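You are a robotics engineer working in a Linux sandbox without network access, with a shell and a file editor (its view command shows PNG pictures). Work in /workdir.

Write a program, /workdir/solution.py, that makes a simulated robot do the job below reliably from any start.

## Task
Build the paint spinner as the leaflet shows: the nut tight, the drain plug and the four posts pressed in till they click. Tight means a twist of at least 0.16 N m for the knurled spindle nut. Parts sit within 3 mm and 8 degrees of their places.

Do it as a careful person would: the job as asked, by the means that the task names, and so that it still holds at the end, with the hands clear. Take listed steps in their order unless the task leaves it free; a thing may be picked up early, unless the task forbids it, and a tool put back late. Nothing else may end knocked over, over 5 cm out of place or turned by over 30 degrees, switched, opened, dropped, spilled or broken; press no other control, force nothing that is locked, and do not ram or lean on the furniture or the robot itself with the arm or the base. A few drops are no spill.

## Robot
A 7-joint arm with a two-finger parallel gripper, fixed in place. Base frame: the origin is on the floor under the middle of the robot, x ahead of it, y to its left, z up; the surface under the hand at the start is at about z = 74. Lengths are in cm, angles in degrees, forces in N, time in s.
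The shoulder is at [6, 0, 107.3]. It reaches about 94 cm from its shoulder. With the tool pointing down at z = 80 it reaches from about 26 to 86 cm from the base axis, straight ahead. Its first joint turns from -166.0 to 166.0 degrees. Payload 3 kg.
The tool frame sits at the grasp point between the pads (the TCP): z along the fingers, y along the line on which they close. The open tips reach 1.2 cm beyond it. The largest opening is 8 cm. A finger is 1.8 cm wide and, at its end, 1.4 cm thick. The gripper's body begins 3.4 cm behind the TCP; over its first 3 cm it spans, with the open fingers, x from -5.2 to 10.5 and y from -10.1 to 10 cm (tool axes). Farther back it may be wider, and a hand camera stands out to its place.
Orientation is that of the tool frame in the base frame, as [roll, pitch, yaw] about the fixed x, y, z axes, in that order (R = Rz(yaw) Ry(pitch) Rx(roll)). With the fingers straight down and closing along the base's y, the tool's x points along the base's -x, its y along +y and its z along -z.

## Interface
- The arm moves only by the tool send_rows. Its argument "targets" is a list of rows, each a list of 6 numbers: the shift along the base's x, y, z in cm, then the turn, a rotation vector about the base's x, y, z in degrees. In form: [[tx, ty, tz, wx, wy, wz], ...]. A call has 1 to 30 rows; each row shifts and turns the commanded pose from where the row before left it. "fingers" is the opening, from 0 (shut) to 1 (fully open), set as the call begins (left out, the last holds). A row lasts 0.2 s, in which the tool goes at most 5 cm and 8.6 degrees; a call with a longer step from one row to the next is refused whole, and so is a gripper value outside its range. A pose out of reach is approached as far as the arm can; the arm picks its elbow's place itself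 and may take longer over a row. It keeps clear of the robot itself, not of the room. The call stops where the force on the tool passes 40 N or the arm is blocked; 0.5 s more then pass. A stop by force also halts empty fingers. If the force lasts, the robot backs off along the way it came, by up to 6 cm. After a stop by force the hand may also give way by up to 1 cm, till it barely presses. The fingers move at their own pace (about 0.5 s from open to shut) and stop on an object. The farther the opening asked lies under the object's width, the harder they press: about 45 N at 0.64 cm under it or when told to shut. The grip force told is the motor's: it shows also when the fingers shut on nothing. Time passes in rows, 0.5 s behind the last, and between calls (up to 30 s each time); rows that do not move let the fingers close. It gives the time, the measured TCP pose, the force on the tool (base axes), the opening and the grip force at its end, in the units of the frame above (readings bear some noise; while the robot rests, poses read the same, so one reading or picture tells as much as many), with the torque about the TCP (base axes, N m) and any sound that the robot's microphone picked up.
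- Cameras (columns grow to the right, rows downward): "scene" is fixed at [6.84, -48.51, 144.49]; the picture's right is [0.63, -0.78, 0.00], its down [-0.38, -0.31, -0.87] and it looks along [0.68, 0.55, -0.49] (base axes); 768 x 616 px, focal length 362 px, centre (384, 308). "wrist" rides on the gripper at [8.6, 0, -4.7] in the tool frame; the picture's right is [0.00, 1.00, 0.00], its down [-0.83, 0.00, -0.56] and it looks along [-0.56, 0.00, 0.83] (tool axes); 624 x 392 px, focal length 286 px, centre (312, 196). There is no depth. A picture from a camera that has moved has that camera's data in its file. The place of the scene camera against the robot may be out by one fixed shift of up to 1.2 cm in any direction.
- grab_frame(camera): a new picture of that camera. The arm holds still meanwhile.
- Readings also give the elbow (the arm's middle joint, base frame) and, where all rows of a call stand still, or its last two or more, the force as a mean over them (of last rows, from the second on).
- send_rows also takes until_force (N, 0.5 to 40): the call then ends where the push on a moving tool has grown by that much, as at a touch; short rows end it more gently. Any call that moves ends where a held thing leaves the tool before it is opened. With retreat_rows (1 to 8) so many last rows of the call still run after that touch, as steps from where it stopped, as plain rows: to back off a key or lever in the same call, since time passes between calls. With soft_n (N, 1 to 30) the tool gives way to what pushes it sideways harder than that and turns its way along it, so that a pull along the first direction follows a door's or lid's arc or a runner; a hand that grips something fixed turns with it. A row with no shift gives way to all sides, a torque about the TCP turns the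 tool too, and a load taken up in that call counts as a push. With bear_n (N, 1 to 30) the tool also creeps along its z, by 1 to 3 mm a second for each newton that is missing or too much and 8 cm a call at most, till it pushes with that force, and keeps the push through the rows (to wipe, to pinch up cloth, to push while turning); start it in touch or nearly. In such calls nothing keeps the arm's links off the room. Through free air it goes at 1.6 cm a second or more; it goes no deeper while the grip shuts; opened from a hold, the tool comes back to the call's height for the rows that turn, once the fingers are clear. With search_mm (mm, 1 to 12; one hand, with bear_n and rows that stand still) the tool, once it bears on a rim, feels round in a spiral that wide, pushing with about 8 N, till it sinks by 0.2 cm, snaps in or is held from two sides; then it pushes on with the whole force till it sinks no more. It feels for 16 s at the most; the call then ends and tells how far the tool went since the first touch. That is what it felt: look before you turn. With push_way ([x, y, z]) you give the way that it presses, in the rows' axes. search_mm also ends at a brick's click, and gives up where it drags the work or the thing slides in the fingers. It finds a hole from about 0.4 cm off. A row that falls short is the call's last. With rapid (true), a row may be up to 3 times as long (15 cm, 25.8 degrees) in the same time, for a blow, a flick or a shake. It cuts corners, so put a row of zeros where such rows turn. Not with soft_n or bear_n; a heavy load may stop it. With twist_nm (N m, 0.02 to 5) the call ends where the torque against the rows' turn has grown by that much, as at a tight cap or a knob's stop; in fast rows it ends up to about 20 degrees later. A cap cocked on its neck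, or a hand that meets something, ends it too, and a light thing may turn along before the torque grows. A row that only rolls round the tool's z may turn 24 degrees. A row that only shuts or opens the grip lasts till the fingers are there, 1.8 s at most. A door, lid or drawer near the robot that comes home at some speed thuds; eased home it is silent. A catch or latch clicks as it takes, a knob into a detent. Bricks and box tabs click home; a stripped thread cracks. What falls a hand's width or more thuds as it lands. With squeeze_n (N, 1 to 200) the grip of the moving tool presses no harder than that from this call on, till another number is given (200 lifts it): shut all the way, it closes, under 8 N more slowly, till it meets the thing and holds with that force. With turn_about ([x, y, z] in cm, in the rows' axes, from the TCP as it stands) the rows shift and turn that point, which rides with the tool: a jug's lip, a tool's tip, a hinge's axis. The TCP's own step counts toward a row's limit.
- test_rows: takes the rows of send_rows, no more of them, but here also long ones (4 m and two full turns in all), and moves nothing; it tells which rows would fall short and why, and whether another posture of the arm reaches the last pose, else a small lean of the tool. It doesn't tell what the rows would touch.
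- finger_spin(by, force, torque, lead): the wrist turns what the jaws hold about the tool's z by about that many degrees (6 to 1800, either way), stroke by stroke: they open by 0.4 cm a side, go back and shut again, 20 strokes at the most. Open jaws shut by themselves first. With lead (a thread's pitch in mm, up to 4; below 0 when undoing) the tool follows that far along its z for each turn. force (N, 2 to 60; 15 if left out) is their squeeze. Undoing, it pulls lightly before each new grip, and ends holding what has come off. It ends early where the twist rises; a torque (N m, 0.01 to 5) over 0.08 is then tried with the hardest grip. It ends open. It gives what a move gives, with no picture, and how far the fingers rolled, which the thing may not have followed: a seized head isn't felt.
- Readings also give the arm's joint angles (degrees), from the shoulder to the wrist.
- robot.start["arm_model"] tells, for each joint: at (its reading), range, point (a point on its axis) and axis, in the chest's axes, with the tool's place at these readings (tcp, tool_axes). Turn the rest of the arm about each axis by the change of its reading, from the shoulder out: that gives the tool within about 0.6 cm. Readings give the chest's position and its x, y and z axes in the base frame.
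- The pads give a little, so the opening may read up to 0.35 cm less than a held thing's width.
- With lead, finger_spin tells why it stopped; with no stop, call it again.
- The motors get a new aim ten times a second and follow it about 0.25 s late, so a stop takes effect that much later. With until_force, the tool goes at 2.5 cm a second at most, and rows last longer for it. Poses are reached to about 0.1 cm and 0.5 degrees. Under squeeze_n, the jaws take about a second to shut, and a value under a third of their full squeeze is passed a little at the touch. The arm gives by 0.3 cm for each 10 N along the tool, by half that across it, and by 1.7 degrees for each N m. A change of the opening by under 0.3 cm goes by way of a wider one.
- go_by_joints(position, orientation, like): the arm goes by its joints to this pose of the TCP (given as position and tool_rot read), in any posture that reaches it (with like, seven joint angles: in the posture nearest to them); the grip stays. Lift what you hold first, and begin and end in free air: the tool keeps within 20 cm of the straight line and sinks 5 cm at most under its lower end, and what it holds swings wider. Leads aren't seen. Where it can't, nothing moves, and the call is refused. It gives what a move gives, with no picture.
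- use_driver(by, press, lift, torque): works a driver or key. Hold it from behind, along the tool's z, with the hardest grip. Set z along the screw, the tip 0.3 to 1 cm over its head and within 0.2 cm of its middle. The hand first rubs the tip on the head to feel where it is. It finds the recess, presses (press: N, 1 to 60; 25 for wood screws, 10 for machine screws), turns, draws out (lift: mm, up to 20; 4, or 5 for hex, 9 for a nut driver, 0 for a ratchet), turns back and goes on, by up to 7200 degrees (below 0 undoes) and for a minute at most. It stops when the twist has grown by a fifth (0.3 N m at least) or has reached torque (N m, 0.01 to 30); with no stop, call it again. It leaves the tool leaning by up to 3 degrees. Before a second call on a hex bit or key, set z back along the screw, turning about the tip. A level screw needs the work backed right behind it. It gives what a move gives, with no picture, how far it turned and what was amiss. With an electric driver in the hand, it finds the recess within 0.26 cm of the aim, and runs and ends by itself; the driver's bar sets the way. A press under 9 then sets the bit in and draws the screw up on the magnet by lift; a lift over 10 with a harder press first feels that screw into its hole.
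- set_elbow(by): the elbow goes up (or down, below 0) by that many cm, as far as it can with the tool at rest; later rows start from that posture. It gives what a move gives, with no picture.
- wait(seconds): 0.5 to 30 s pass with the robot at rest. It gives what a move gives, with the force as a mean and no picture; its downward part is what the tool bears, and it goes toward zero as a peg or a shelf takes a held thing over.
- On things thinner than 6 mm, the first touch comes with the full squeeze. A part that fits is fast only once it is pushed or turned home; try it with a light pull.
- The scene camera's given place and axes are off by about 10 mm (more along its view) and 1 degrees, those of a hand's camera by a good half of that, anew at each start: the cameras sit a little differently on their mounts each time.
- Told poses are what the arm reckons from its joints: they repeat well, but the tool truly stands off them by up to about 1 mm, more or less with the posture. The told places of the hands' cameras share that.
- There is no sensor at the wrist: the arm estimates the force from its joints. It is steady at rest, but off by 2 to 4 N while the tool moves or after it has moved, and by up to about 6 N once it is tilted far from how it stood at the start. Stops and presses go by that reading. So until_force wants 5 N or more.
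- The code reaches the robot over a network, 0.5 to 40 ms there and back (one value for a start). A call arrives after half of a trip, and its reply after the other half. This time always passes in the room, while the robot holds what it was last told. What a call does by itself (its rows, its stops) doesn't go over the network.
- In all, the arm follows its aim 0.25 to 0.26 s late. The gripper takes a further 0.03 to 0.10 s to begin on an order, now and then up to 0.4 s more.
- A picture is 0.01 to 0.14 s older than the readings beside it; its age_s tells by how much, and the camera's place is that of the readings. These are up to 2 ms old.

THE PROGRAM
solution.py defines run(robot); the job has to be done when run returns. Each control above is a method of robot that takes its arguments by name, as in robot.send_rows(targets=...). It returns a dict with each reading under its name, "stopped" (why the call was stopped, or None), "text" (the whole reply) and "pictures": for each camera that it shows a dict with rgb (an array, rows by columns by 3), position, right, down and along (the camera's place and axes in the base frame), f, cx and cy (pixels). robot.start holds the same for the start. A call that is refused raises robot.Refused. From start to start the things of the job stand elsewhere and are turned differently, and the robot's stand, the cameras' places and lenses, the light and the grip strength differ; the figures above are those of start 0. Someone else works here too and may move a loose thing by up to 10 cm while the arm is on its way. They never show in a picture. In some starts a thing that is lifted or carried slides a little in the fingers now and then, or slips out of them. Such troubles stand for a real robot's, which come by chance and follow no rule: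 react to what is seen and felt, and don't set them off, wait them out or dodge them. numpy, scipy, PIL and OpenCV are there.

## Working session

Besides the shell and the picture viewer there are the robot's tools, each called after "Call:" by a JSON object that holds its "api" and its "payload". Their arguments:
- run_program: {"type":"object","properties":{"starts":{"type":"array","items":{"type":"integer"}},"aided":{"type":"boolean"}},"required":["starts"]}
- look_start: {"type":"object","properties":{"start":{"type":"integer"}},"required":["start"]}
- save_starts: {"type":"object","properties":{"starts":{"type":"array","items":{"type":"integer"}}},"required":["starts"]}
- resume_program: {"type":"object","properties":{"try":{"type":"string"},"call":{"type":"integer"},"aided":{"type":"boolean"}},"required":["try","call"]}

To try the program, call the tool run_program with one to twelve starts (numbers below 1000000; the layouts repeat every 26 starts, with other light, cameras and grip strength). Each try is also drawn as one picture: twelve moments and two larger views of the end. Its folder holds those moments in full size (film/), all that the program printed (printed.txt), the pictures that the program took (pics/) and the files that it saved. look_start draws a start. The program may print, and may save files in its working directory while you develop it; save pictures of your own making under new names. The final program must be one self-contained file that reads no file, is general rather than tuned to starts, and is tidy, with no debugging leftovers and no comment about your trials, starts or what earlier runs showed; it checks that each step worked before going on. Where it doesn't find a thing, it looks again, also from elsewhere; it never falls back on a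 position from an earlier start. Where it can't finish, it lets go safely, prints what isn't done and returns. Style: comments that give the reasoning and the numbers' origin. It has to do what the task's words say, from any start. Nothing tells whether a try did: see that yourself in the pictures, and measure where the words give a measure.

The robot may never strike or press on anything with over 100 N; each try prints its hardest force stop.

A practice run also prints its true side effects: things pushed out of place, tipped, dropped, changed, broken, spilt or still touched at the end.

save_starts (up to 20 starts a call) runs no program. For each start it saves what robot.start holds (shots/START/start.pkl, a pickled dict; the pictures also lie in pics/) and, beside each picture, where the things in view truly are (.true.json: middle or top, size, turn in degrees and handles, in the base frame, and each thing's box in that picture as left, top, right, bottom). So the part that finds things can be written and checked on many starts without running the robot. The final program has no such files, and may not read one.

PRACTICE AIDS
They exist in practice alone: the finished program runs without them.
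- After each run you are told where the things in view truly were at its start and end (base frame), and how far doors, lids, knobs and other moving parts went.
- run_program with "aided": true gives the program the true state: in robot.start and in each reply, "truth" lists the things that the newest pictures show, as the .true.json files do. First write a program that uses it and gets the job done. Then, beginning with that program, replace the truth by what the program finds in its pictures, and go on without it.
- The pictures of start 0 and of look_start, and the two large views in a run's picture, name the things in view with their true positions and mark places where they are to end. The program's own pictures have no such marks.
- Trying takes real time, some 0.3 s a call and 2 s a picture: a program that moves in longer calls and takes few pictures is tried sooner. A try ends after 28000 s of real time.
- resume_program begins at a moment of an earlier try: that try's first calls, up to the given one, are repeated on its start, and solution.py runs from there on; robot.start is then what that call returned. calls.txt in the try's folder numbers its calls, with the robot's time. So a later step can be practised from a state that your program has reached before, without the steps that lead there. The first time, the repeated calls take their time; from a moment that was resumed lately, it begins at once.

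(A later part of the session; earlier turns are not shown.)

```bash
cd /workdir && cat src/f_motion.py src/g_plan.py
```

```text
# ---------------------------------------------------------------- the arm

# From the arm model: the shoulder, the two links, and the wrist's place behind and beside the TCP.
SHOULDER = np.array([6.0, 0.0, 107.3])
UPPER_ARM, UPPER_ARM_BEND, FOREARM, FOREARM_BEND = 32.66, 14.6, 39.28, 12.1
WRIST_BACK, WRIST_SIDE = 20.7, 8.8
FINGERS_DOWN = np.diag([-1.0, 1.0, -1.0])
FULL_OPENING = 8.0
STILL = [0.0] * 6
TIP = 1.17  # how far the fingertips reach beyond the TCP, as felt on the table


def hand_turn(yaw, lean=0.0):
    """Fingers down, the camera looking toward yaw, the tips then swung that way by lean."""
    return turn(Z * yaw) @ turn(-Y * lean) @ FINGERS_DOWN


def bearing_of(point):
    return heading(np.asarray(point)[:2] - SHOULDER[:2])


def range_of(point):
    return length(np.asarray(point)[..., :2] - SHOULDER[:2])


def around(bearing, distance, z):
    return np.r_[SHOULDER[:2], z] + toward(bearing) * distance


Posture = collections.namedtuple("Posture", "joints wrist forearm")


@functools.lru_cache(maxsize=4)
def posture(tool):
    """The arm with its elbow up: its joint angles (the fourth 0 beyond reach) and two links' frames."""
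    knuckle = tool.p - WRIST_BACK * tool.axis - SHOULDER
    outward = swing(-Z, tool.axis) @ toward(heading(knuckle))
    angles = np.radians(np.arange(-100, 101, 2))
    side = np.outer(np.cos(angles), outward) + np.outer(np.sin(angles), np.cross(tool.axis, outward))
    wrist = knuckle - WRIST_SIDE * side
    span = length(wrist)
    rise = np.arcsin(wrist[:, 2] / span)
    corner = [np.arccos(np.clip((a * a + span ** 2 - b * b) / (2 * a * span), -1, 1))
              for a, b in ((UPPER_ARM, FOREARM), (FOREARM, UPPER_ARM))]
    upper = rise + corner[0] + np.radians(UPPER_ARM_BEND)
    lower = rise - corner[1] - np.radians(FOREARM_BEND)
    level = unit(wrist * [1, 1, 0])
    forearm = level * np.cos(lower)[:, None] + np.outer(np.sin(lower), Z)
    # The sixth joint's axis has to be square to the forearm.
    hinge = np.cross(tool.axis, side)
    k = np.argmin(abs(np.sum(hinge * forearm, 1)) + 0.03 * abs(angles))
    across = np.cross(level[k], Z)
    joints = np.degrees([
        np.arctan2(level[k, 1], level[k, 0]), np.pi / 2 - upper[k], 0,
        (upper[k] - lower[k]) * (span[k] < UPPER_ARM + FOREARM - 0.25),
        np.arctan2(np.cross(across, hinge[k]) @ forearm[k], across @ hinge[k]),
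        np.arctan2(forearm[k] @ side[k], forearm[k] @ tool.axis),
        np.arctan2(side[k] @ tool.R[:, 1], -side[k] @ tool.R[:, 0])])
    joints[6] = wrap(joints[6] + 45) - 45
    frames = [np.c_[np.cross(hinge[k], z), hinge[k], z] for z in (tool.axis, forearm[k])]
    return Posture(joints, *(Pose(SHOULDER + wrist[k], R) for R in frames))


def strain(tool):
    """0 for a pose in easy reach, growing toward the joints' ends, and endless beyond them."""
    j = posture(tool).joints
    spare = np.array([97 - j[1], j[3] - 33, 168 - j[3], 110 - abs(j[4]), j[5] + 24, j[6] + 198, 108 - j[6]])
    return np.inf if spare.min() < 0 else np.sum(np.maximum(1 - spare / 20, 0))


def to_polar(tool):
    """Bearing, range, height, lean (2) and roll: the values in which ways are drawn straight.

    That keeps a way within reach, and the roll on the side that the last joint allows.
    """
    bearing = bearing_of(tool.p)
    local = turn(-Z * bearing) @ tool.R
    lean = swing(-Z, local[:, 2])
    roll = heading(-(lean.T @ local)[:, 0])
    seventh = posture(tool).joints[6]
    return np.r_[bearing, range_of(tool.p), tool.p[2], turn_of(lean)[:2], wrap(roll + seventh) - seventh]


def from_polar(v):
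    return Pose(around(*v[:3]), turn(Z * v[0]) @ turn([v[3], v[4], 0]) @ hand_turn(v[5]))


def sweep(start, goal, step):
    """The poses of a way round the robot, no more than a row apart."""
    a, b = to_polar(start), to_polar(goal)
    d = b - a
    distance = length(np.array([np.radians(d[0]) * max(a[1], b[1]), d[1], d[2]]))
    n = int(max(distance / step, (abs(d[0] + d[5]) + length(d[3:5])) / 7.5)) + 1
    return [from_polar(a + d * (k + 1) / n) for k in range(n)]


def rows_between(a, b, step=4.9):
    change = np.r_[b.p - a.p, turn_of(b.R @ a.R.T)]
    n = int(max(length(change[:3]) / step, length(change[3:]) / 8.5)) + 1
    return [(change / n).tolist()] * n


def viewpoint(point, yaw, lean, distance):
    """The tool pose that has the point in the middle of the picture, at that distance."""
    R = hand_turn(yaw, lean)
    return Pose(point - R @ MOUNT.out(Z * distance), R)


class Setback(Exception):
    """A step has not worked, and may be tried again."""


class Arm:
    """The robot's controls, with the latest readings and the pose that was last commanded."""

    def __init__(self, robot):
        self.robot, self.lens, self.heard = robot, Lens(), ""
        self.note(robot.start)
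        self.aim = self.pose

    def note(self, reply):
        self.reply = reply
        self.pose = Pose(reply["position"],
                         Rotation.from_euler("xyz", reply["tool_rot"], degrees=True).as_matrix())
        self.opening = reply["grip_width"]
        self.force = np.array(reply.get("mean force", reply["force"]), float)
        self.stopped = reply["stopped"] or ""
        self.heard += str(reply.get("heard", ""))

    def send(self, rows, goal, **options):
        """Runs the rows that lead to the goal; tells whether the tool got there."""
        for k in range(0, len(rows), 30):
            self.note(self.robot.send_rows(targets=rows[k:k + 30], **options))
            if self.stopped:
                break
        arrived = not self.stopped and self.near(goal, 0.5, 2.5)
        self.aim = goal if arrived else self.pose
        return arrived

    def near(self, goal, distance, angle):
        return length(goal.p - self.pose.p) < distance and length(turn_of(goal.R @ self.pose.R.T)) < angle

    def follow(self, poses, step=4.9, **options):
        rows = [row for a, b in zip([self.aim] + poses, poses) for row in rows_between(a, b, step)]
        return self.send(rows, poses[-1], **options)

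    def settle(self, goal, within=(0.06, 0.06, 0.12)):
        """Makes up for what the joints' friction leaves short of a nearby goal.

        Each move scatters by about 0.035 cm of itself, so only a part of the error is taken off.
        """
        for _ in range(5):
            if np.any(abs(goal.p - self.pose.p) > within):
                self.send([[*map(float, 0.6 * (goal.p - self.pose.p)), 0.0, 0.0, 0.0]], goal)
        self.aim = goal

    def feel(self, goal, step, force=6):
        """Goes to the goal unless it meets something; 6 N is just over the force's error."""
        return self.follow([goal], step, until_force=force)

    def press(self, force, search):
        """Bears down, and feels round for a way in if the part sits on a rim."""
        self.send([STILL] * 3, self.aim, bear_n=force, search_mm=search, push_way=[0, 0, -1])
        self.aim = self.pose

    def square_up(self, limit):
        """Rows let the elbow drift sideways, which would end at a joint's limit: bring it back up."""
        if abs(self.reply["joint angles"][2]) > limit:
            angles = Rotation.from_matrix(self.aim.R).as_euler("xyz", degrees=True)
            with contextlib.suppress(self.robot.Refused):
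                self.note(self.robot.go_by_joints(position=self.aim.p.tolist(), orientation=angles.tolist(),
                                                  like=posture(self.aim).joints.tolist()))

    def open(self, width):
        self.send([STILL] * 2, self.aim, fingers=float(min(width / FULL_OPENING, 1)))

    def shut(self, squeeze):
        self.send([STILL] * 6, self.aim, fingers=0.0, squeeze_n=squeeze)

    def look(self):
        return View(self.robot.grab_frame(camera="wrist")["pictures"]["wrist"], self.lens, self.opening)


# ---------------------------------------------------------------- room for the hand

# Boxes as (low corner, high corner), measured in pictures of the robot. Those of the hand are in
# the tool's frame and mirrored in y; a finger's y counts from its pad.
FINGER = np.array([[(-0.9, 0, -1), (0.9, 1.45, TIP)], [(-1.05, 0.3, -2), (1.05, 2.1, -0.8)],
                   [(-1.15, 0.9, -3.5), (1.15, 2.7, -1.8)]])
HAND = np.array([[(-2, -10.2, -6), (2, 10.2, -3.45)], [(-2.8, -10.3, -12), (2.8, 10.3, -6)],
                 [(-5.3, -1.8, -9), (0, 1.8, -4.9)], [(0, -0.7, -11), (9, 0.7, -6.5)],
                 [(-4, -9.6, -16.5), (4, 9.6, -11.8)], [(-4.5, -4.5, -21), (4.5, 4.5, -11.5)]])
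CAMERA = np.array([[(-1.5, -1.5, -3.5), (1.5, 1.5, 0)]])
WRIST = np.array([[(-5, -5.7, -8), (9, 5.7, 5.2)]])
FOREARM_BOXES = np.array([[(-5.5, -13, -24), (5.5, -4, 5.5)], [(-6, -6, -40), (6, 6, -12)]])
TIGHTEST, AMPLE = 0.1, 0.7  # room that will just do, and room that leaves no doubt


def box_gap(boxes, points):
    points = np.ascontiguousarray(points.T)
    return np.maximum(boxes[:, 0, :, None] - points, points - boxes[:, 1, :, None]).max(1).min(initial=np.inf)


def box_bottom(boxes, frame):
    return frame.p[2] + (boxes * frame.R[2]).min(1).sum(-1).min()


class Obstacles:
    """Things as points. Each counts as solid down to the table, so a free pose is free above too."""

    def __init__(self, things, lens):
        self.lens, layers = lens, [np.zeros((0, 3))]
        for thing in things:
            skin = thing.pose.out(thing.shape.skin)
            layers += [skin - Z * drop for drop in np.arange(0, 1 if thing.kind == "leaflet" else 15, 2)]
        points = np.vstack(layers)
        points = points[points[:, 2] > TABLE + 0.1]
        # One point in each small cell will do; the highest, since the hand comes from above.
        points = points[np.argsort(-points[:, 2])]
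        self.points = points[np.unique(np.round(points / [0.15, 0.15, 1.5]), axis=0, return_index=True)[1]]
        self.tree = cKDTree(self.points)

    @functools.lru_cache(maxsize=1)
    def beside(self, tool):
        """The least gap round all but the fingers, and the points near those, in the tool's frame.

        Gaps count for less the less exactly that part of the robot is known.
        """
        near = self.points[self.tree.query_ball_point(tool.out(-Z * 8), 17)]
        camera, arm, gaps = tool @ MOUNT @ self.lens.offset, posture(tool), []
        for boxes, frame, points, doubt in ((HAND, tool, near, 1.5), (CAMERA, camera, near, 1.5),
                                            (WRIST, arm.wrist, self.points, 3),
                                            (FOREARM_BOXES, arm.forearm, self.points, 3)):
            bottom = box_bottom(boxes, frame)
            gap = box_gap(boxes, frame.into(points[points[:, 2] > bottom - 1.5 * doubt]))
            gaps.append(min(bottom - TABLE, gap) / doubt)
        local = tool.into(near[length(near - tool.p) < 9])
        return min(gaps), np.where(Y > 0, abs(local), local)

    def room(self, tool, opening, closed):
        """The least gap round the robot while the fingers go between the two openings."""
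        gap, points = self.beside(tool)
        return min(gap, box_gap(FINGER + np.outer([closed, opening], Y) / 2, points))

    def gap(self, shape, pose):
        return shape.gap(pose.into(self.points)).min(initial=np.inf)

    def covers(self, part):
        """Whether something lies on the part or hangs over it."""
        return any(self.gap(part.shape, part.pose.shifted(Z * lift)) < -0.05 for lift in np.arange(0.6, 5, 0.1))

    def cost(self, tool, opening, closed):
        """How awkward the pose is: 0 if easy, endless if it can't be taken."""
        effort = strain(tool)
        room = self.room(tool, opening, closed) if effort < np.inf else 0
        return effort + 5 * max(AMPLE - room, 0) ** 2 if room >= TIGHTEST else np.inf


# ---------------------------------------------------------------- choosing grips

# Where a part is held: its wall's stretch along its axis, a point in that stretch, and how far
# beyond the TCP that point lies. The fingertips have to stay above what the part is set on.
Hold = collections.namedtuple("Hold", "low high point depth")
HOLDS = {
    "bowl": Hold(2, 5, 3.6, 0),
    "plug": Hold(0.5, 2.7, 2.5, 0.35),
    "sleeve": Hold(0, 1.5, 0.75, 0.45),
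    "bearing": Hold(0, 1, 0.5, 0.45),
    "shield": Hold(0, 0.8, 0.4, 0.45),
    "hub": Hold(0, 1.6, 1.2, 0.3),
    "red arm": Hold(0, 0.8, 0.4, 0.85),
    "yellow arm": Hold(0, 0.8, 0.4, 0.85),
    "washer": Hold(0, 0.2, 0.1, 0.75),
    "nut": Hold(0, 1.4, 0.9, 0.45),
    "red post": Hold(0.7, 4.1, 3.3, 0),
    "yellow post": Hold(0.7, 3.3, 2.6, 0),
}
LEANS = (-2.5, 2.5, *range(-60, 61, 5))
PLAY = 0.9  # how much wider than a part the fingers open

# tool is the hand's pose as it takes the part, and grip is that pose in the part's frame.
Plan = collections.namedtuple("Plan", "cost tool grip width opening")
NO_PLAN = Plan(np.inf, None, None, 0, 0)


def alike(kind, pose):
    """The poses in which the part would be just as it is in this one."""
    step = 180 if "arm" in kind else 90 if kind == "hub" else 10
    if step == 10:
        pose = Pose(pose.p, turn(Z * heading(pose.axis)) @ turn(Y * pose.tilt))
    flips = [Pose()] + [Pose(Z * SHAPES[kind].height, turn(X * 180))] * (kind in REVERSIBLE)
    return [pose @ flip @ upright(0 * Z, spin) for flip in flips for spin in range(0, 360, step)]


def pinches(kind, pose):
    """Where and along what the fingers may close on a part in this pose, with a cost for each."""
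    middle, (along, across, axis) = pose.out(Z * HOLDS[kind].point), pose.R.T
    if kind == "bowl":
        return [(middle + BOWL_WALL * across, side * across, 0) for side in (1, -1)]
    ways = [(turn(axis * spin) @ across, 0) for spin in range(0, 90 if kind == "hub" else 1, 10)]
    if abs(across[2]) > 0.15:
        # What lies aslant can also be held by its edges: good enough to lay it down elsewhere.
        ways.append((unit(np.cross(Z, along)), 0.5 + 2 * abs(across[2])))
    return [(middle + off * along, way, cost + 0.3 * abs(off) + 4 * abs(way[2]))
            for off in ((0, 1, -1, 2, -2, 3.5, -3.5) if "arm" in kind else (0,))
            for way, cost in ways if abs(way[2]) < 0.25]


def grips(part):
    """Yields a plan, its surroundings not yet weighed, for each way in which the part can be held."""
    hold, thin, floor = HOLDS[part.kind], is_flat_washer(part), max(part.lowest, TABLE)
    for pose in alike(part.kind, part.pose):
        if part.kind in REVERSIBLE and pose.tilt > 100:
            continue
        wall = np.outer(np.linspace(hold.low, hold.high, 12) - hold.point, pose.axis)
        for point, across, cost in pinches(part.kind, pose):
            down = unit(across * across[2] - Z)
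            plumb = np.c_[np.cross(across, down), across, down]
            width = 0.35 if part.kind == "bowl" else np.ptp(pose.out(part.shape.corners[0]) @ across)
            for lean, aside in itertools.product(LEANS, (0,) if part.shape.ball > 4 else (0, 0.5, -0.5)):
                R = plumb @ turn(Y * lean)
                tool = Pose(point - R @ [aside, 0, hold.depth], R)
                tips = TIP * -R[2, 2] + 0.9 * abs(R[2, 0]) + (width / 2 + 2) * abs(R[2, 1])
                tool.p[2] = max(tool.p[2], floor + tips + (0.02 if thin else 0.18))
                # The pads have to cover the part's wall by some margin on every side.
                x, _, z = tool.into(point + wall).T
                if np.min([0.9 - abs(x), TIP - z, z + 1], 0).max() > (0.1 if thin else 0.25):
                    skew = abs(lean) + np.degrees(np.arccos(np.clip(-tool.axis @ pose.axis, -1, 1)))
                    yield Plan(cost + skew / 40 + 2 * abs(aside), tool, pose.inverse() @ tool, width, width)


def best_target(grip, width, targets, obstacles, limit=np.inf):
    """Of the targets, each a cost and a pose of the part, the cheapest for this grip under the limit."""
    options = []
    for cost, pose in targets:
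        tool = pose @ grip
        if tool.axis[2] < -0.35:
            # The wrist's roll costs a little, which keeps the camera on the robot's side.
            options.append((cost + abs(wrap(heading(tool.R[:, 1]) - 90 - bearing_of(tool.p))) / 600, tool, pose))
    best = np.inf, None
    for cost, tool, pose in sorted(options, key=first):
        if cost >= min(limit, best[0]):
            break
        best = min(best, (cost + obstacles.cost(tool, width + PLAY, width), pose), key=first)
    return best


def plan(part, targets_for, obstacles):
    """The best grip in which the part can be both taken and brought to one of that grip's targets."""
    best, endings = NO_PLAN, {}
    if obstacles.covers(part):
        return best
    for cost, tool, grip, width, _ in sorted(grips(part), key=first):
        if cost >= best.cost:
            break
        key = tuple(np.round(np.r_[grip.p, grip.R.ravel()], 2))
        if cost + endings.get(key, 0) >= best.cost:
            continue
        taking, opening = min((extra + obstacles.cost(tool, width + play, width), width + play)
                              for play, extra in ((2 * PLAY, 0), (PLAY, 0.2), (PLAY / 2, 1)))
        if key not in endings and cost + taking < best.cost:
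            endings[key] = best_target(grip, width, targets_for(grip), obstacles, best.cost - cost)[0]
        best = min(best, Plan(cost + taking + endings.get(key, np.inf), tool, grip, width, opening), key=first)
    return best


def resting(kind, spot, grip):
    """Targets on the table: upright, or as nearly so as the hand can come in this grip."""
    targets, hinge = [], unit(np.cross(grip.axis, -Z))
    for tilt in range(0, int(angle_between(grip.axis, -Z)) + 1, 10):
        part = Thing(kind).put(0 * Z, turn(hinge * tilt))
        lying = part.pose.shifted(-Z * part.lowest)
        targets += [((tilt > 0) + tilt / 15, upright(spot, yaw) @ lying) for yaw in range(0, 360, 20)]
    return targets
```

```bash
cd /workdir && cat src/h_bench.py src/i_job.py
```

```text
# ---------------------------------------------------------------- the table and what is on it

# Large and bright things are looked for first, since each one found explains pixels away.
PARTS = ("bowl", "red arm", "yellow arm", "shield", "hub", "plug", "sleeve", "nut",
         "red post", "red post", "yellow post", "yellow post", "bearing", "washer")
AREA = lattice(np.arange(-15, 115, 0.4), np.arange(-105, 105, 0.4), [TABLE])[:, :, 0]
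# The sides from which a thing is looked at, as (yaw from its bearing, lean).
TWO_SIDES = ((-45, -10), (45, -10))
THREE_SIDES = ((-60, -10), (0, -10), (60, -10))
ALL_SIDES = ((-90, 10), (-45, -20), (0, 0), (45, 15), (90, -20), (140, -20))
HEADROOM = 5.5  # over the table, on every way: no loose part is as tall, wherever it has been put


class Bench:
    """What is known to be on the table, and the hand's ways above it."""

    def __init__(self, robot):
        self.arm = Arm(robot)
        self.fixtures, self.built, self.loose = [], [], []
        self.missing = [Thing(kind) for kind in PARTS]
        self.foot = self.table = self.back = self.held = self.grip = self.held_width = None

    def others(self, *things):
        return without(self.fixtures + self.built + self.loose, self.held, *things)

    def obstacles(self, *left_out):
        return Obstacles(self.others(*left_out), self.arm.lens)

    def lose(self, part):
        if part in self.loose:
            self.loose.remove(part)
            self.missing.append(part)

    def place(self, part, pose):
        part.pose = pose
        if part in self.missing:
            self.missing.remove(part)
            self.loose.append(part)

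    # ------------------------------------------------------------ moving

    def check_hold(self):
        """Keeps track of the held part, and notices if it has slipped out."""
        if self.held:
            part = self.held
            part.pose = self.arm.pose @ self.grip.inverse()
            if self.arm.opening < self.held_width / 4:
                self.held = None
                self.lose(part)
                raise Setback(f"the {part.kind} slipped out of the fingers")

    def check_move(self, arrived):
        self.check_hold()
        if not arrived:
            raise Setback(f"the hand did not get through ({self.arm.stopped or 'it fell short'})")

    def is_free(self, tool, obstacles):
        if self.held:
            load = Thing(self.held.kind, tool @ self.grip.inverse())
            if load.lowest < TABLE + HEADROOM or obstacles.gap(load.shape, load.pose) < 1.4:
                return False
        return tool.p[2] - TIP > TABLE + HEADROOM and obstacles.room(tool, FULL_OPENING, 0) > 1

    def free_way(self, goal):
        """The lowest way that is free all along: straight up if need be, and over to above the goal."""
        obstacles = self.obstacles()
        for level in TABLE + np.arange(HEADROOM, 35, 1.5):
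            start, end = (pose.shifted(Z * max(level - pose.p[2], 0)) for pose in (self.arm.aim, goal))
            if all(self.is_free(pose, obstacles) for pose in [start] + sweep(start, end, 2)):
                return start, end
        raise Setback("there is no free way for the hand")

    def travel(self, goal):
        """Goes to a pose in free air. Empty fingers open on the way, out of the camera's sight."""
        arm, (start, end) = self.arm, self.free_way(goal)
        step = 4.5 if not self.held else 1.5 if self.held.kind == "bowl" else 3
        if start.p[2] > arm.aim.p[2]:
            self.check_move(arm.follow([start], step / 2))
        way = sweep(start, end, step)
        for k in range(0, len(way), 8):
            self.check_move(arm.follow(way[k:k + 8], **({} if self.held else {"fingers": 1.0})))
            arm.square_up(12)
        if end.p[2] > goal.p[2]:
            self.check_move(arm.follow([goal], step / 2))

    # ------------------------------------------------------------ looking

    def look(self):
        """Takes a picture, and notices any loose part that ought to show in it but doesn't."""
        view = self.arm.look()
        for part in without(self.loose, self.held):
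            share, visible = colour_support(part, [view], self.fixtures + self.built + self.loose)
            if visible > 0.7 and share < 0.2 and length(part.centre - view.camera.p) < 40:
                self.lose(part)
        return view

    def views_of(self, point, distance, sides):
        """Pictures of the point from the given sides, or from as near to each as the hand can go."""
        obstacles, views = self.obstacles(), []
        for yaw, lean in sides if to_polar(self.arm.aim)[5] < 0 else sides[::-1]:
            options = (viewpoint(point, bearing_of(point) + yaw * share, lean + extra, distance + farther)
                       for share in (1, 0.6, 0.3) for farther in (0, 4, 8) for extra in (0, 10, -10, 20, 30))
            pose = next((pose for pose in options if strain(pose) < 1.5 and self.is_free(pose, obstacles)), None)
            if pose:
                self.travel(pose)
                views.append(self.look())
        if not views:
            raise Setback("the camera can't be brought to the place")
        return views

    def views_along(self, bearings, distance, height, lean):
        """Pictures with the camera on an arc round the robot, taken from the nearer end on."""
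        views = []
        for bearing in sorted(bearings, reverse=bool(bearing_of(self.arm.aim.p) > np.mean(bearings))):
            R = hand_turn(bearing, lean)
            self.travel(Pose(around(bearing, distance, TABLE + height) - R @ MOUNT.p, R))
            views.append(self.look())
        return views

    def views_of_table(self, again):
        """Two arcs of overlapping pictures over the table; a little elsewhere each time again."""
        bearings = heading((AREA[self.table & (abs(range_of(AREA) - 75) < 1)] - SHOULDER).T)
        low, high = np.percentile(bearings, (5, 95))
        stops = np.linspace(low, high, int((high - low) / 20) + 2 + again)
        return (self.views_along(stops, 64 - 3 * again, 26, -12)
                + self.views_along((stops[1:] + stops[:-1]) / 2, 45 - 3 * again, 26, -12))

    def find_foot(self, again):
        """Finds the foot from afar, then looks at it from all sides, which calibrates the lens too."""
        lens = self.arm.lens
        lens.set(np.zeros(6))
        wide = self.views_along(np.linspace(-60, 90, 6 + again), 27 + 3 * again, 33, 0)
        lens.balance(wide)
        coarse = AREA[::3, ::3]
        for spot in Scan(wide, []).spots("foot", coarse, range_of(coarse) < 95)[:1 + again]:
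            foot = Thing("foot", Pose(spot))
            close = self.views_of(spot + Z * 9, 22, ALL_SIDES)
            level = (3, 3, 0, 0, 0, 0)
            fit([foot], close, level, (100, 30, 10), lens_spread=0.8, pair=View.match_patch)
            fit([foot], close, level, (6, 4, 2, 2), lens_spread=0.8)
            for view in wide + close:
                view.mask_fingers()
            if support(foot, close, []) > FOUND:
                return foot, wide + close
            lens.set(np.zeros(6))
        raise Setback("the foot is not to be seen")

    def survey(self, again):
        """Maps the table: the foot, the leaflet, the wooden stand and the parts."""
        self.built = []
        self.foot, views = self.find_foot(again)
        self.built, self.table = [self.foot], Scan(views, []).table(AREA)
        views += self.views_of_table(again)
        fit([self.foot], views, STANDING, (5, 3, 2), lens_spread=0.8)
        scan = Scan(views, [self.foot])
        self.table = scan.table(AREA)
        leaflet = scan.leaflet(AREA, self.table)
        _, along, before = np.moveaxis(leaflet.pose.into(AREA), -1, 0)
        self.table &= ((before > 0.5) | (abs(along) > 22)) & (range_of(AREA) < 105)
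        rack = Scan(views, [self.foot, leaflet]).find("rack", AREA, self.table)[1]
        if not rack:
            raise Setback("the wooden stand is not to be seen")
        self.back = leaflet.pose.yaw + wrap(rack.pose.yaw - leaflet.pose.yaw, 180)
        self.fixtures = [leaflet, rack] + [Thing(kind, upright(rack.pose.p, self.back) @ at) for kind, at in STAND]
        self.search(views, AREA, self.table)
        # Many things at many depths tell the lens's place better than the foot alone.
        standing = [self.foot, rack] + [part for part in self.loose if part.pose.tilt < 0.01]
        fit(standing, views, STANDING, (3, 2), self.others(), lens_spread=0.8)
        for part in without(self.loose, *standing):
            fit([part], views, ANYHOW, (3, 2), self.others())

    def search(self, views, area, allowed):
        for part in list(self.missing):
            found = Scan(views, self.others()).find(part.kind, area, allowed)[1]
            if found:
                self.place(part, found.pose)

    def seek(self, part):
        """Looks for a missing part: round where it last was, then over the whole table, twice."""
        if part.pose.p.any():
            last = np.r_[part.centre[:2], TABLE]
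            self.search(self.views_of(last, 30, THREE_SIDES), AREA, self.table & (length(AREA - last) < 22))
        for again in (1, 2):
            if part in self.missing:
                self.search(self.views_of_table(again), AREA, self.table)
        if part in self.missing:
            raise Setback(f"the {part.kind} is not to be seen")

    def inspect(self, part):
        """Measures a loose part from close by."""
        views = self.views_of(part.centre, 16 + part.shape.ball, THREE_SIDES)
        scan = Scan(views, self.others(part))
        spot = np.r_[part.centre[:2], TABLE]
        score, seen = max(scan.judge(copy.copy(part), part.pose.tilt > 0.01), scan.identify(part.kind, spot), key=first)
        if score < FOUND:
            self.lose(part)
            raise Setback(f"the {part.kind} is no longer where it was")
        self.place(part, seen.pose)

    def free_spot(self, part):
        """A place on the table, in easy reach and near the part, with room for it and the fingers."""
        inland = ndimage.distance_transform_edt(self.table)[::3, ::3] * length(AREA[1, 0] - AREA[0, 0])
        spots, inland = AREA[::3, ::3][inland > 0], inland[inland > 0]
        apart = cKDTree(self.obstacles(part).points[:, :2]).query(spots[:, :2])[0]
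        room = np.min([apart, inland - 5, length(spots - self.foot.pose.p) - 18], 0) - part.shape.ball
        remote = np.maximum(abs(range_of(spots) - 60) - 8, 0)
        return spots[np.argmax(np.minimum(room, 6) - 0.2 * remote - 0.02 * length(spots - part.centre))]


# ---------------------------------------------------------------- handling parts

SQUEEZE = 27  # as hard as the weakest gripper can, so that all behave alike


class Hands(Bench):
    """Picks parts up and puts them down."""

    def confirm(self, part):
        """A last look from just above the part: someone may have moved it or its neighbours."""
        known, view, seen = len(self.loose), self.look(), copy.copy(part)
        fit([seen], [view], STANDING, (5, 3, 2), self.others(part))
        if length(seen.centre - part.centre) > 0.25 or support(seen, [view], self.others(part)) < 0.35:
            self.lose(part)
        if len(self.loose) < known:
            raise Setback(f"the {self.missing[-1].kind} has moved")

    def come_down(self, tool, opening):
        """Lowers the open fingers to the pose; the last stretch slowly, as the table may be near."""
        arm, above = self.arm, tool.shifted(Z * 0.6)
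        arm.open(opening)
        self.check_move(arm.feel(above, 0.5))
        arm.feel(tool, 0.12)
        self.check_move(arm.near(tool, 0.3, 2.5))

    def pick(self, part, how):
        arm = self.arm
        self.travel(how.tool.shifted(Z * 7))
        self.confirm(part)
        if is_flat_washer(part):
            # It is thinner than the arm is exact: feel for the table, and stay just off it.
            self.come_down(how.tool.shifted(Z * 0.2), how.opening)
            arm.feel(how.tool.shifted(-Z * 0.5), 0.04, 5)
            arm.settle(Pose([*how.tool.p[:2], arm.pose.p[2] + 0.05], how.tool.R), (0.15, 0.15, 0.035))
        else:
            self.come_down(how.tool, how.opening)
            arm.settle(how.tool)
        # Softly at first, so that the part lines itself up with the pads.
        arm.shut(6)
        arm.shut(SQUEEZE)
        if not max(how.width - 0.5, 0.1) < arm.opening < how.width + 0.4:
            arm.open(how.opening)
            self.lose(part)
            raise Setback(f"the fingers missed the {part.kind}")
        self.held, self.grip, self.held_width = part, how.grip, arm.opening
        self.check_move(arm.feel(arm.aim.shifted(Z * 2), 0.3, 15))

    def release(self):
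        self.arm.open(self.held_width + PLAY)
        self.held = None

    def set_down(self):
        """Puts the held part on a free spot of the table."""
        arm, part = self.arm, self.held
        targets = resting(part.kind, self.free_spot(part), self.grip)
        target = best_target(self.grip, self.held_width, targets, self.obstacles())[1]
        if not target:
            raise Setback(f"the {part.kind} can't be set down")
        tool = target @ self.grip
        self.travel(tool.shifted(Z * 6))
        if arm.feel(tool.shifted(Z * 0.6), 0.4):
            arm.feel(tool.shifted(-Z * 0.05), 0.08)
        self.check_hold()
        self.release()
        self.inspect(part)

    def shift(self, part, waiting=()):
        """Moves a part to where it is easy to take, and first whatever loose part is in its way."""
        how = plan(part, functools.partial(resting, part.kind, self.free_spot(part)), self.obstacles(part))
        if how.tool:
            self.pick(part, how)
            return self.set_down()
        gaps = [(Obstacles([other], self.arm.lens).gap(part.shape, part.pose), other)
                for other in without(self.loose, part, *waiting)]
        gap, neighbour = min(gaps, key=first, default=(np.inf, None))
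        if gap > 8 or len(waiting) > 1:
            raise Setback(f"the fingers can't get at the {part.kind}")
        self.shift(neighbour, (*waiting, part))

    def fetch(self, part, targets):
        """Takes the part in a grip that will bring it to one of the targets, and returns that one."""
        def targets_for(grip):
            return targets if abs(grip.R[2, 1]) < 0.05 else []

        for _ in range(4):
            how = plan(part, targets_for, self.obstacles(part))
            if how.tool:
                self.pick(part, how)
                return best_target(how.grip, how.width, targets, self.obstacles())[1]
            self.shift(part)
        raise Setback(f"no grip brings the {part.kind} to its place")

    def see_grip(self):
        """Measures how the part sits in the fingers: it can slide along the pads and pivot between them."""
        view, part, tool = self.look(), self.held, self.arm.pose
        self.check_hold()
        seen = copy.copy(part)
        fit([seen], [view], (0.5, 0.1, 0.5, 0, 10, 0), (8, 5, 3, 2), axes=tool.R)
        return seen


# ---------------------------------------------------------------- building

# The height of each part's underside over the table when it sits on the spindle.
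SEATS = {"bowl": 2.0, "sleeve": 6.2, "bearing": 7.7, "shield": 8.7, "hub": 10.0,
         "red arm": 11.6, "yellow arm": 12.4, "washer": 13.2, "nut": 13.5}
THREAD_START = TABLE + 14.3   # where the nut's underside comes to rest before it is turned
PITCH = 1.25                  # mm, from the nut's descent per turn
ORDER = ("bowl", "plug", "sleeve", "bearing", "shield", "hub", "red arm", "yellow arm", "washer", "nut",
         "red post", "red post", "yellow post", "yellow post")
ATTEMPTS = 8


class Builder(Hands):
    """Takes the leaflet's steps, and sees that each has worked."""

    def __init__(self, robot):
        super().__init__(robot)
        self.drain, self.tight = None, False

    def fitted(self, kind):
        return [thing for thing in self.built if thing.kind == kind]

    def seat(self, kind):
        """Where the next part of this kind belongs. As in the leaflet, the yellow arm points back."""
        if kind == "plug":
            return Pose(self.drain.pose.p + Z * (BOWL_FLOOR - PEGS[kind]))
        if kind in PEGS:
            arm = self.fitted(kind.replace("post", "arm"))[0]
            holes = [arm.pose.out([x, 0, arm.shape.height - PEGS[kind]]) for x in (-ARM_HOLE, ARM_HOLE)]
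            free = [hole for hole in holes if all(length(hole - post.pose.p) > ARM_HOLE for post in self.fitted(kind))]
            return Pose(max(free, key=range_of))
        yaw = self.back
        if kind == "red arm":
            yaw += 90 + wrap(self.fitted("hub")[0].pose.yaw - self.back, 90)
        elif kind == "yellow arm":
            yaw = self.fitted("red arm")[0].pose.yaw + 90
        return upright(self.foot.pose.p + Z * SEATS[kind], yaw)

    def lower(self, level):
        """Lowers the held part till the TCP is at that level, feeling for the way in wherever it catches."""
        arm = self.arm
        for _ in range(4):
            if arm.pose.p[2] > level + 0.15:
                arm.feel(arm.aim.shifted(Z * (level - arm.aim.p[2])), 0.2)
                self.check_hold()
            if arm.pose.p[2] <= level + 0.15:
                return
            arm.press(10, 9 if self.held.kind == "bowl" else 4)
            self.check_hold()
        raise Setback(f"the {self.held.kind} does not go down")

    def put_in(self, part):
        """Fetches the part, brings it down on its seat and lets it go."""
        arm, kind, seat = self.arm, part.kind, self.seat(part.kind)
        mouth = seat.p[2] + PEGS[kind] if kind in PEGS else TABLE + self.foot.shape.height
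        # The spindle's end stops the palm, so a ring can only be started on it and slides the rest.
        started = seat.p[2] if kind in PEGS or kind == "bowl" else mouth - 1
        target = self.fetch(part, [(0, pose) for pose in alike(kind, Pose([*seat.p[:2], started], seat.R))])

        def tool_at(z):
            return Pose([*seat.p[:2], z], target.R) @ self.grip

        self.travel(tool_at(mouth + 2))
        self.see_grip()
        self.check_move(arm.feel(tool_at(mouth + 0.4), 0.4))
        arm.settle(tool_at(mouth + 0.4))
        arm.heard = ""
        if kind in PEGS:
            arm.press(20, 4)
        else:
            obstacles = self.obstacles()
            depths = np.arange(THREAD_START if kind == "nut" else seat.p[2], mouth, 0.1)
            free = (z for z in depths if obstacles.room(tool_at(z), self.held_width + PLAY, self.held_width) > 0.2)
            self.lower(tool_at(next(free, started)).p[2])
        self.see_grip()
        self.release()

    def sits(self, part):
        """Looks whether the part sits at its seat, and counts it as built if so."""
        seen = Thing(part.kind, self.seat(part.kind))
        seat, screens = seen.pose, self.others(part)
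        views = self.views_of(seen.centre, 17 + seen.shape.ball, TWO_SIDES)
        slide(seen, views, np.outer(np.arange(-0.2, 1.2, 0.05), Z), screens)
        fit([seen], views, (0.3, 0.3, 0.3, 0, 0, 10), (5, 3, 2), screens)
        if support(seen, views, screens) < 0.35:
            self.lose(part)
            return False
        self.place(part, seen.pose)
        if length(seen.pose.p - seat.p) > (1 if part.kind == "nut" else 0.28):
            return False
        self.loose.remove(part)
        self.built.append(part)
        return True

    def mount(self, kind, again):
        part = next(part for part in self.loose + self.missing if part.kind == kind)
        if again and self.sits(part):
            return
        if part in self.missing:
            self.seek(part)
        if again or part.pose.tilt > 3:
            self.inspect(part)
        self.put_in(part)
        if not self.sits(part):
            raise Setback(f"the {kind} does not sit at its place")

    def make_room(self, _):
        """Moves those parts away that the bowl and the arms would cover or put out of reach."""
        for part in list(self.missing):
            if part in self.missing:
                self.seek(part)
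        future = self.fixtures + self.built + [
            Thing(kind, upright(self.foot.pose.p + Z * SEATS[kind], self.back + yaw))
            for kind, yaw in (("bowl", 0), ("red arm", 90), ("yellow arm", 0))]
        obstacles = Obstacles(future, self.arm.lens)
        for part in list(self.loose):
            if part.kind != "bowl" and length(part.centre - self.foot.pose.p) < 30:
                if plan(part, functools.partial(resting, part.kind, self.free_spot(part)), obstacles).cost > 3.5:
                    self.shift(part)

    def find_drain(self):
        bowl = self.fitted("bowl")[0]
        views = self.views_of(bowl.centre, 24, ((-70, -25), (0, -25), (70, -25)))
        self.drain = Thing("drain", Pose(bowl.pose.p))
        slide(self.drain, views, np.vstack([ring(DRAIN_HOLE + off, 500) for off in (-0.12, 0, 0.12)]), [])
        fit([self.drain], views, STANDING, (4, 3, 2), self.others())
        if support(self.drain, views, [self.foot]) < 0.35:
            raise Setback("the bowl's drain is not to be seen")

    def turn_bowl(self, _):
        """Turns the bowl on its collar till the drain is in front, where the leaflet has it."""
        arm, bowl = self.arm, self.fitted("bowl")[0]
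        for _ in range(4):
            self.find_drain()
            amiss = wrap(self.back + 180 - heading(self.drain.pose.p - bowl.pose.p))
            if abs(amiss) < 5:
                return
            strokes = int(abs(amiss) / 120) + 1
            angles = bearing_of(bowl.pose.p) + 180 + np.linspace(-0.5, 0.5, 25) * amiss / strokes
            way = [Pose(bowl.pose.p + toward(a) * BOWL_WALL + Z * HOLDS["bowl"].point, hand_turn(a - 90))
                   for a in angles]
            for _ in range(strokes):
                self.travel(way[0].shifted(Z * 5))
                self.come_down(way[0], 2)
                arm.shut(6)
                arm.shut(SQUEEZE)
                arm.follow(way[1:], until_force=15)
                arm.open(2)
        raise Setback("the bowl does not turn")

    def tighten(self, _):
        arm, nut = self.arm, self.fitted("nut")[0]
        z = nut.pose.p[2] + 1.35
        for k in range(5):
            tool = Pose([*self.foot.pose.p[:2], z], hand_turn(bearing_of(nut.pose.p) + 45))
            if k == 0:
                self.travel(tool.shifted(Z * 4))
            self.come_down(tool, 4.2)
            arm.settle(tool)
            arm.note(arm.robot.finger_spin(by=720, force=25, torque=0.25, lead=PITCH))
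            arm.aim, z = arm.pose, max(arm.pose.p[2], TABLE + SEATS["nut"] + 1.35)
            if "twist" in arm.stopped:
                self.tight = True
                return
        raise Setback("the nut does not get tight")

    def insist(self, step, *arguments):
        """Takes a step, and after a setback frees the hand and takes it again."""
        for again in range(ATTEMPTS):
            try:
                if self.held:
                    self.set_down()
                return step(*arguments, again)
            except Setback as setback:
                print(f"Setback: {setback}.")
        raise Setback("no attempts are left")

    def build(self):
        self.insist(self.survey)
        self.insist(self.make_room)
        for kind in ORDER:
            self.insist(self.mount, kind)
            if kind == "bowl":
                self.insist(self.turn_bowl)
            elif kind == "nut":
                self.insist(self.tighten)


def run(robot):
    builder = Builder(robot)
    try:
        builder.build()
        print("The paint spinner is built.")
    except Setback:
        print("Not done:", ORDER[len(builder.built) - 1:])
```

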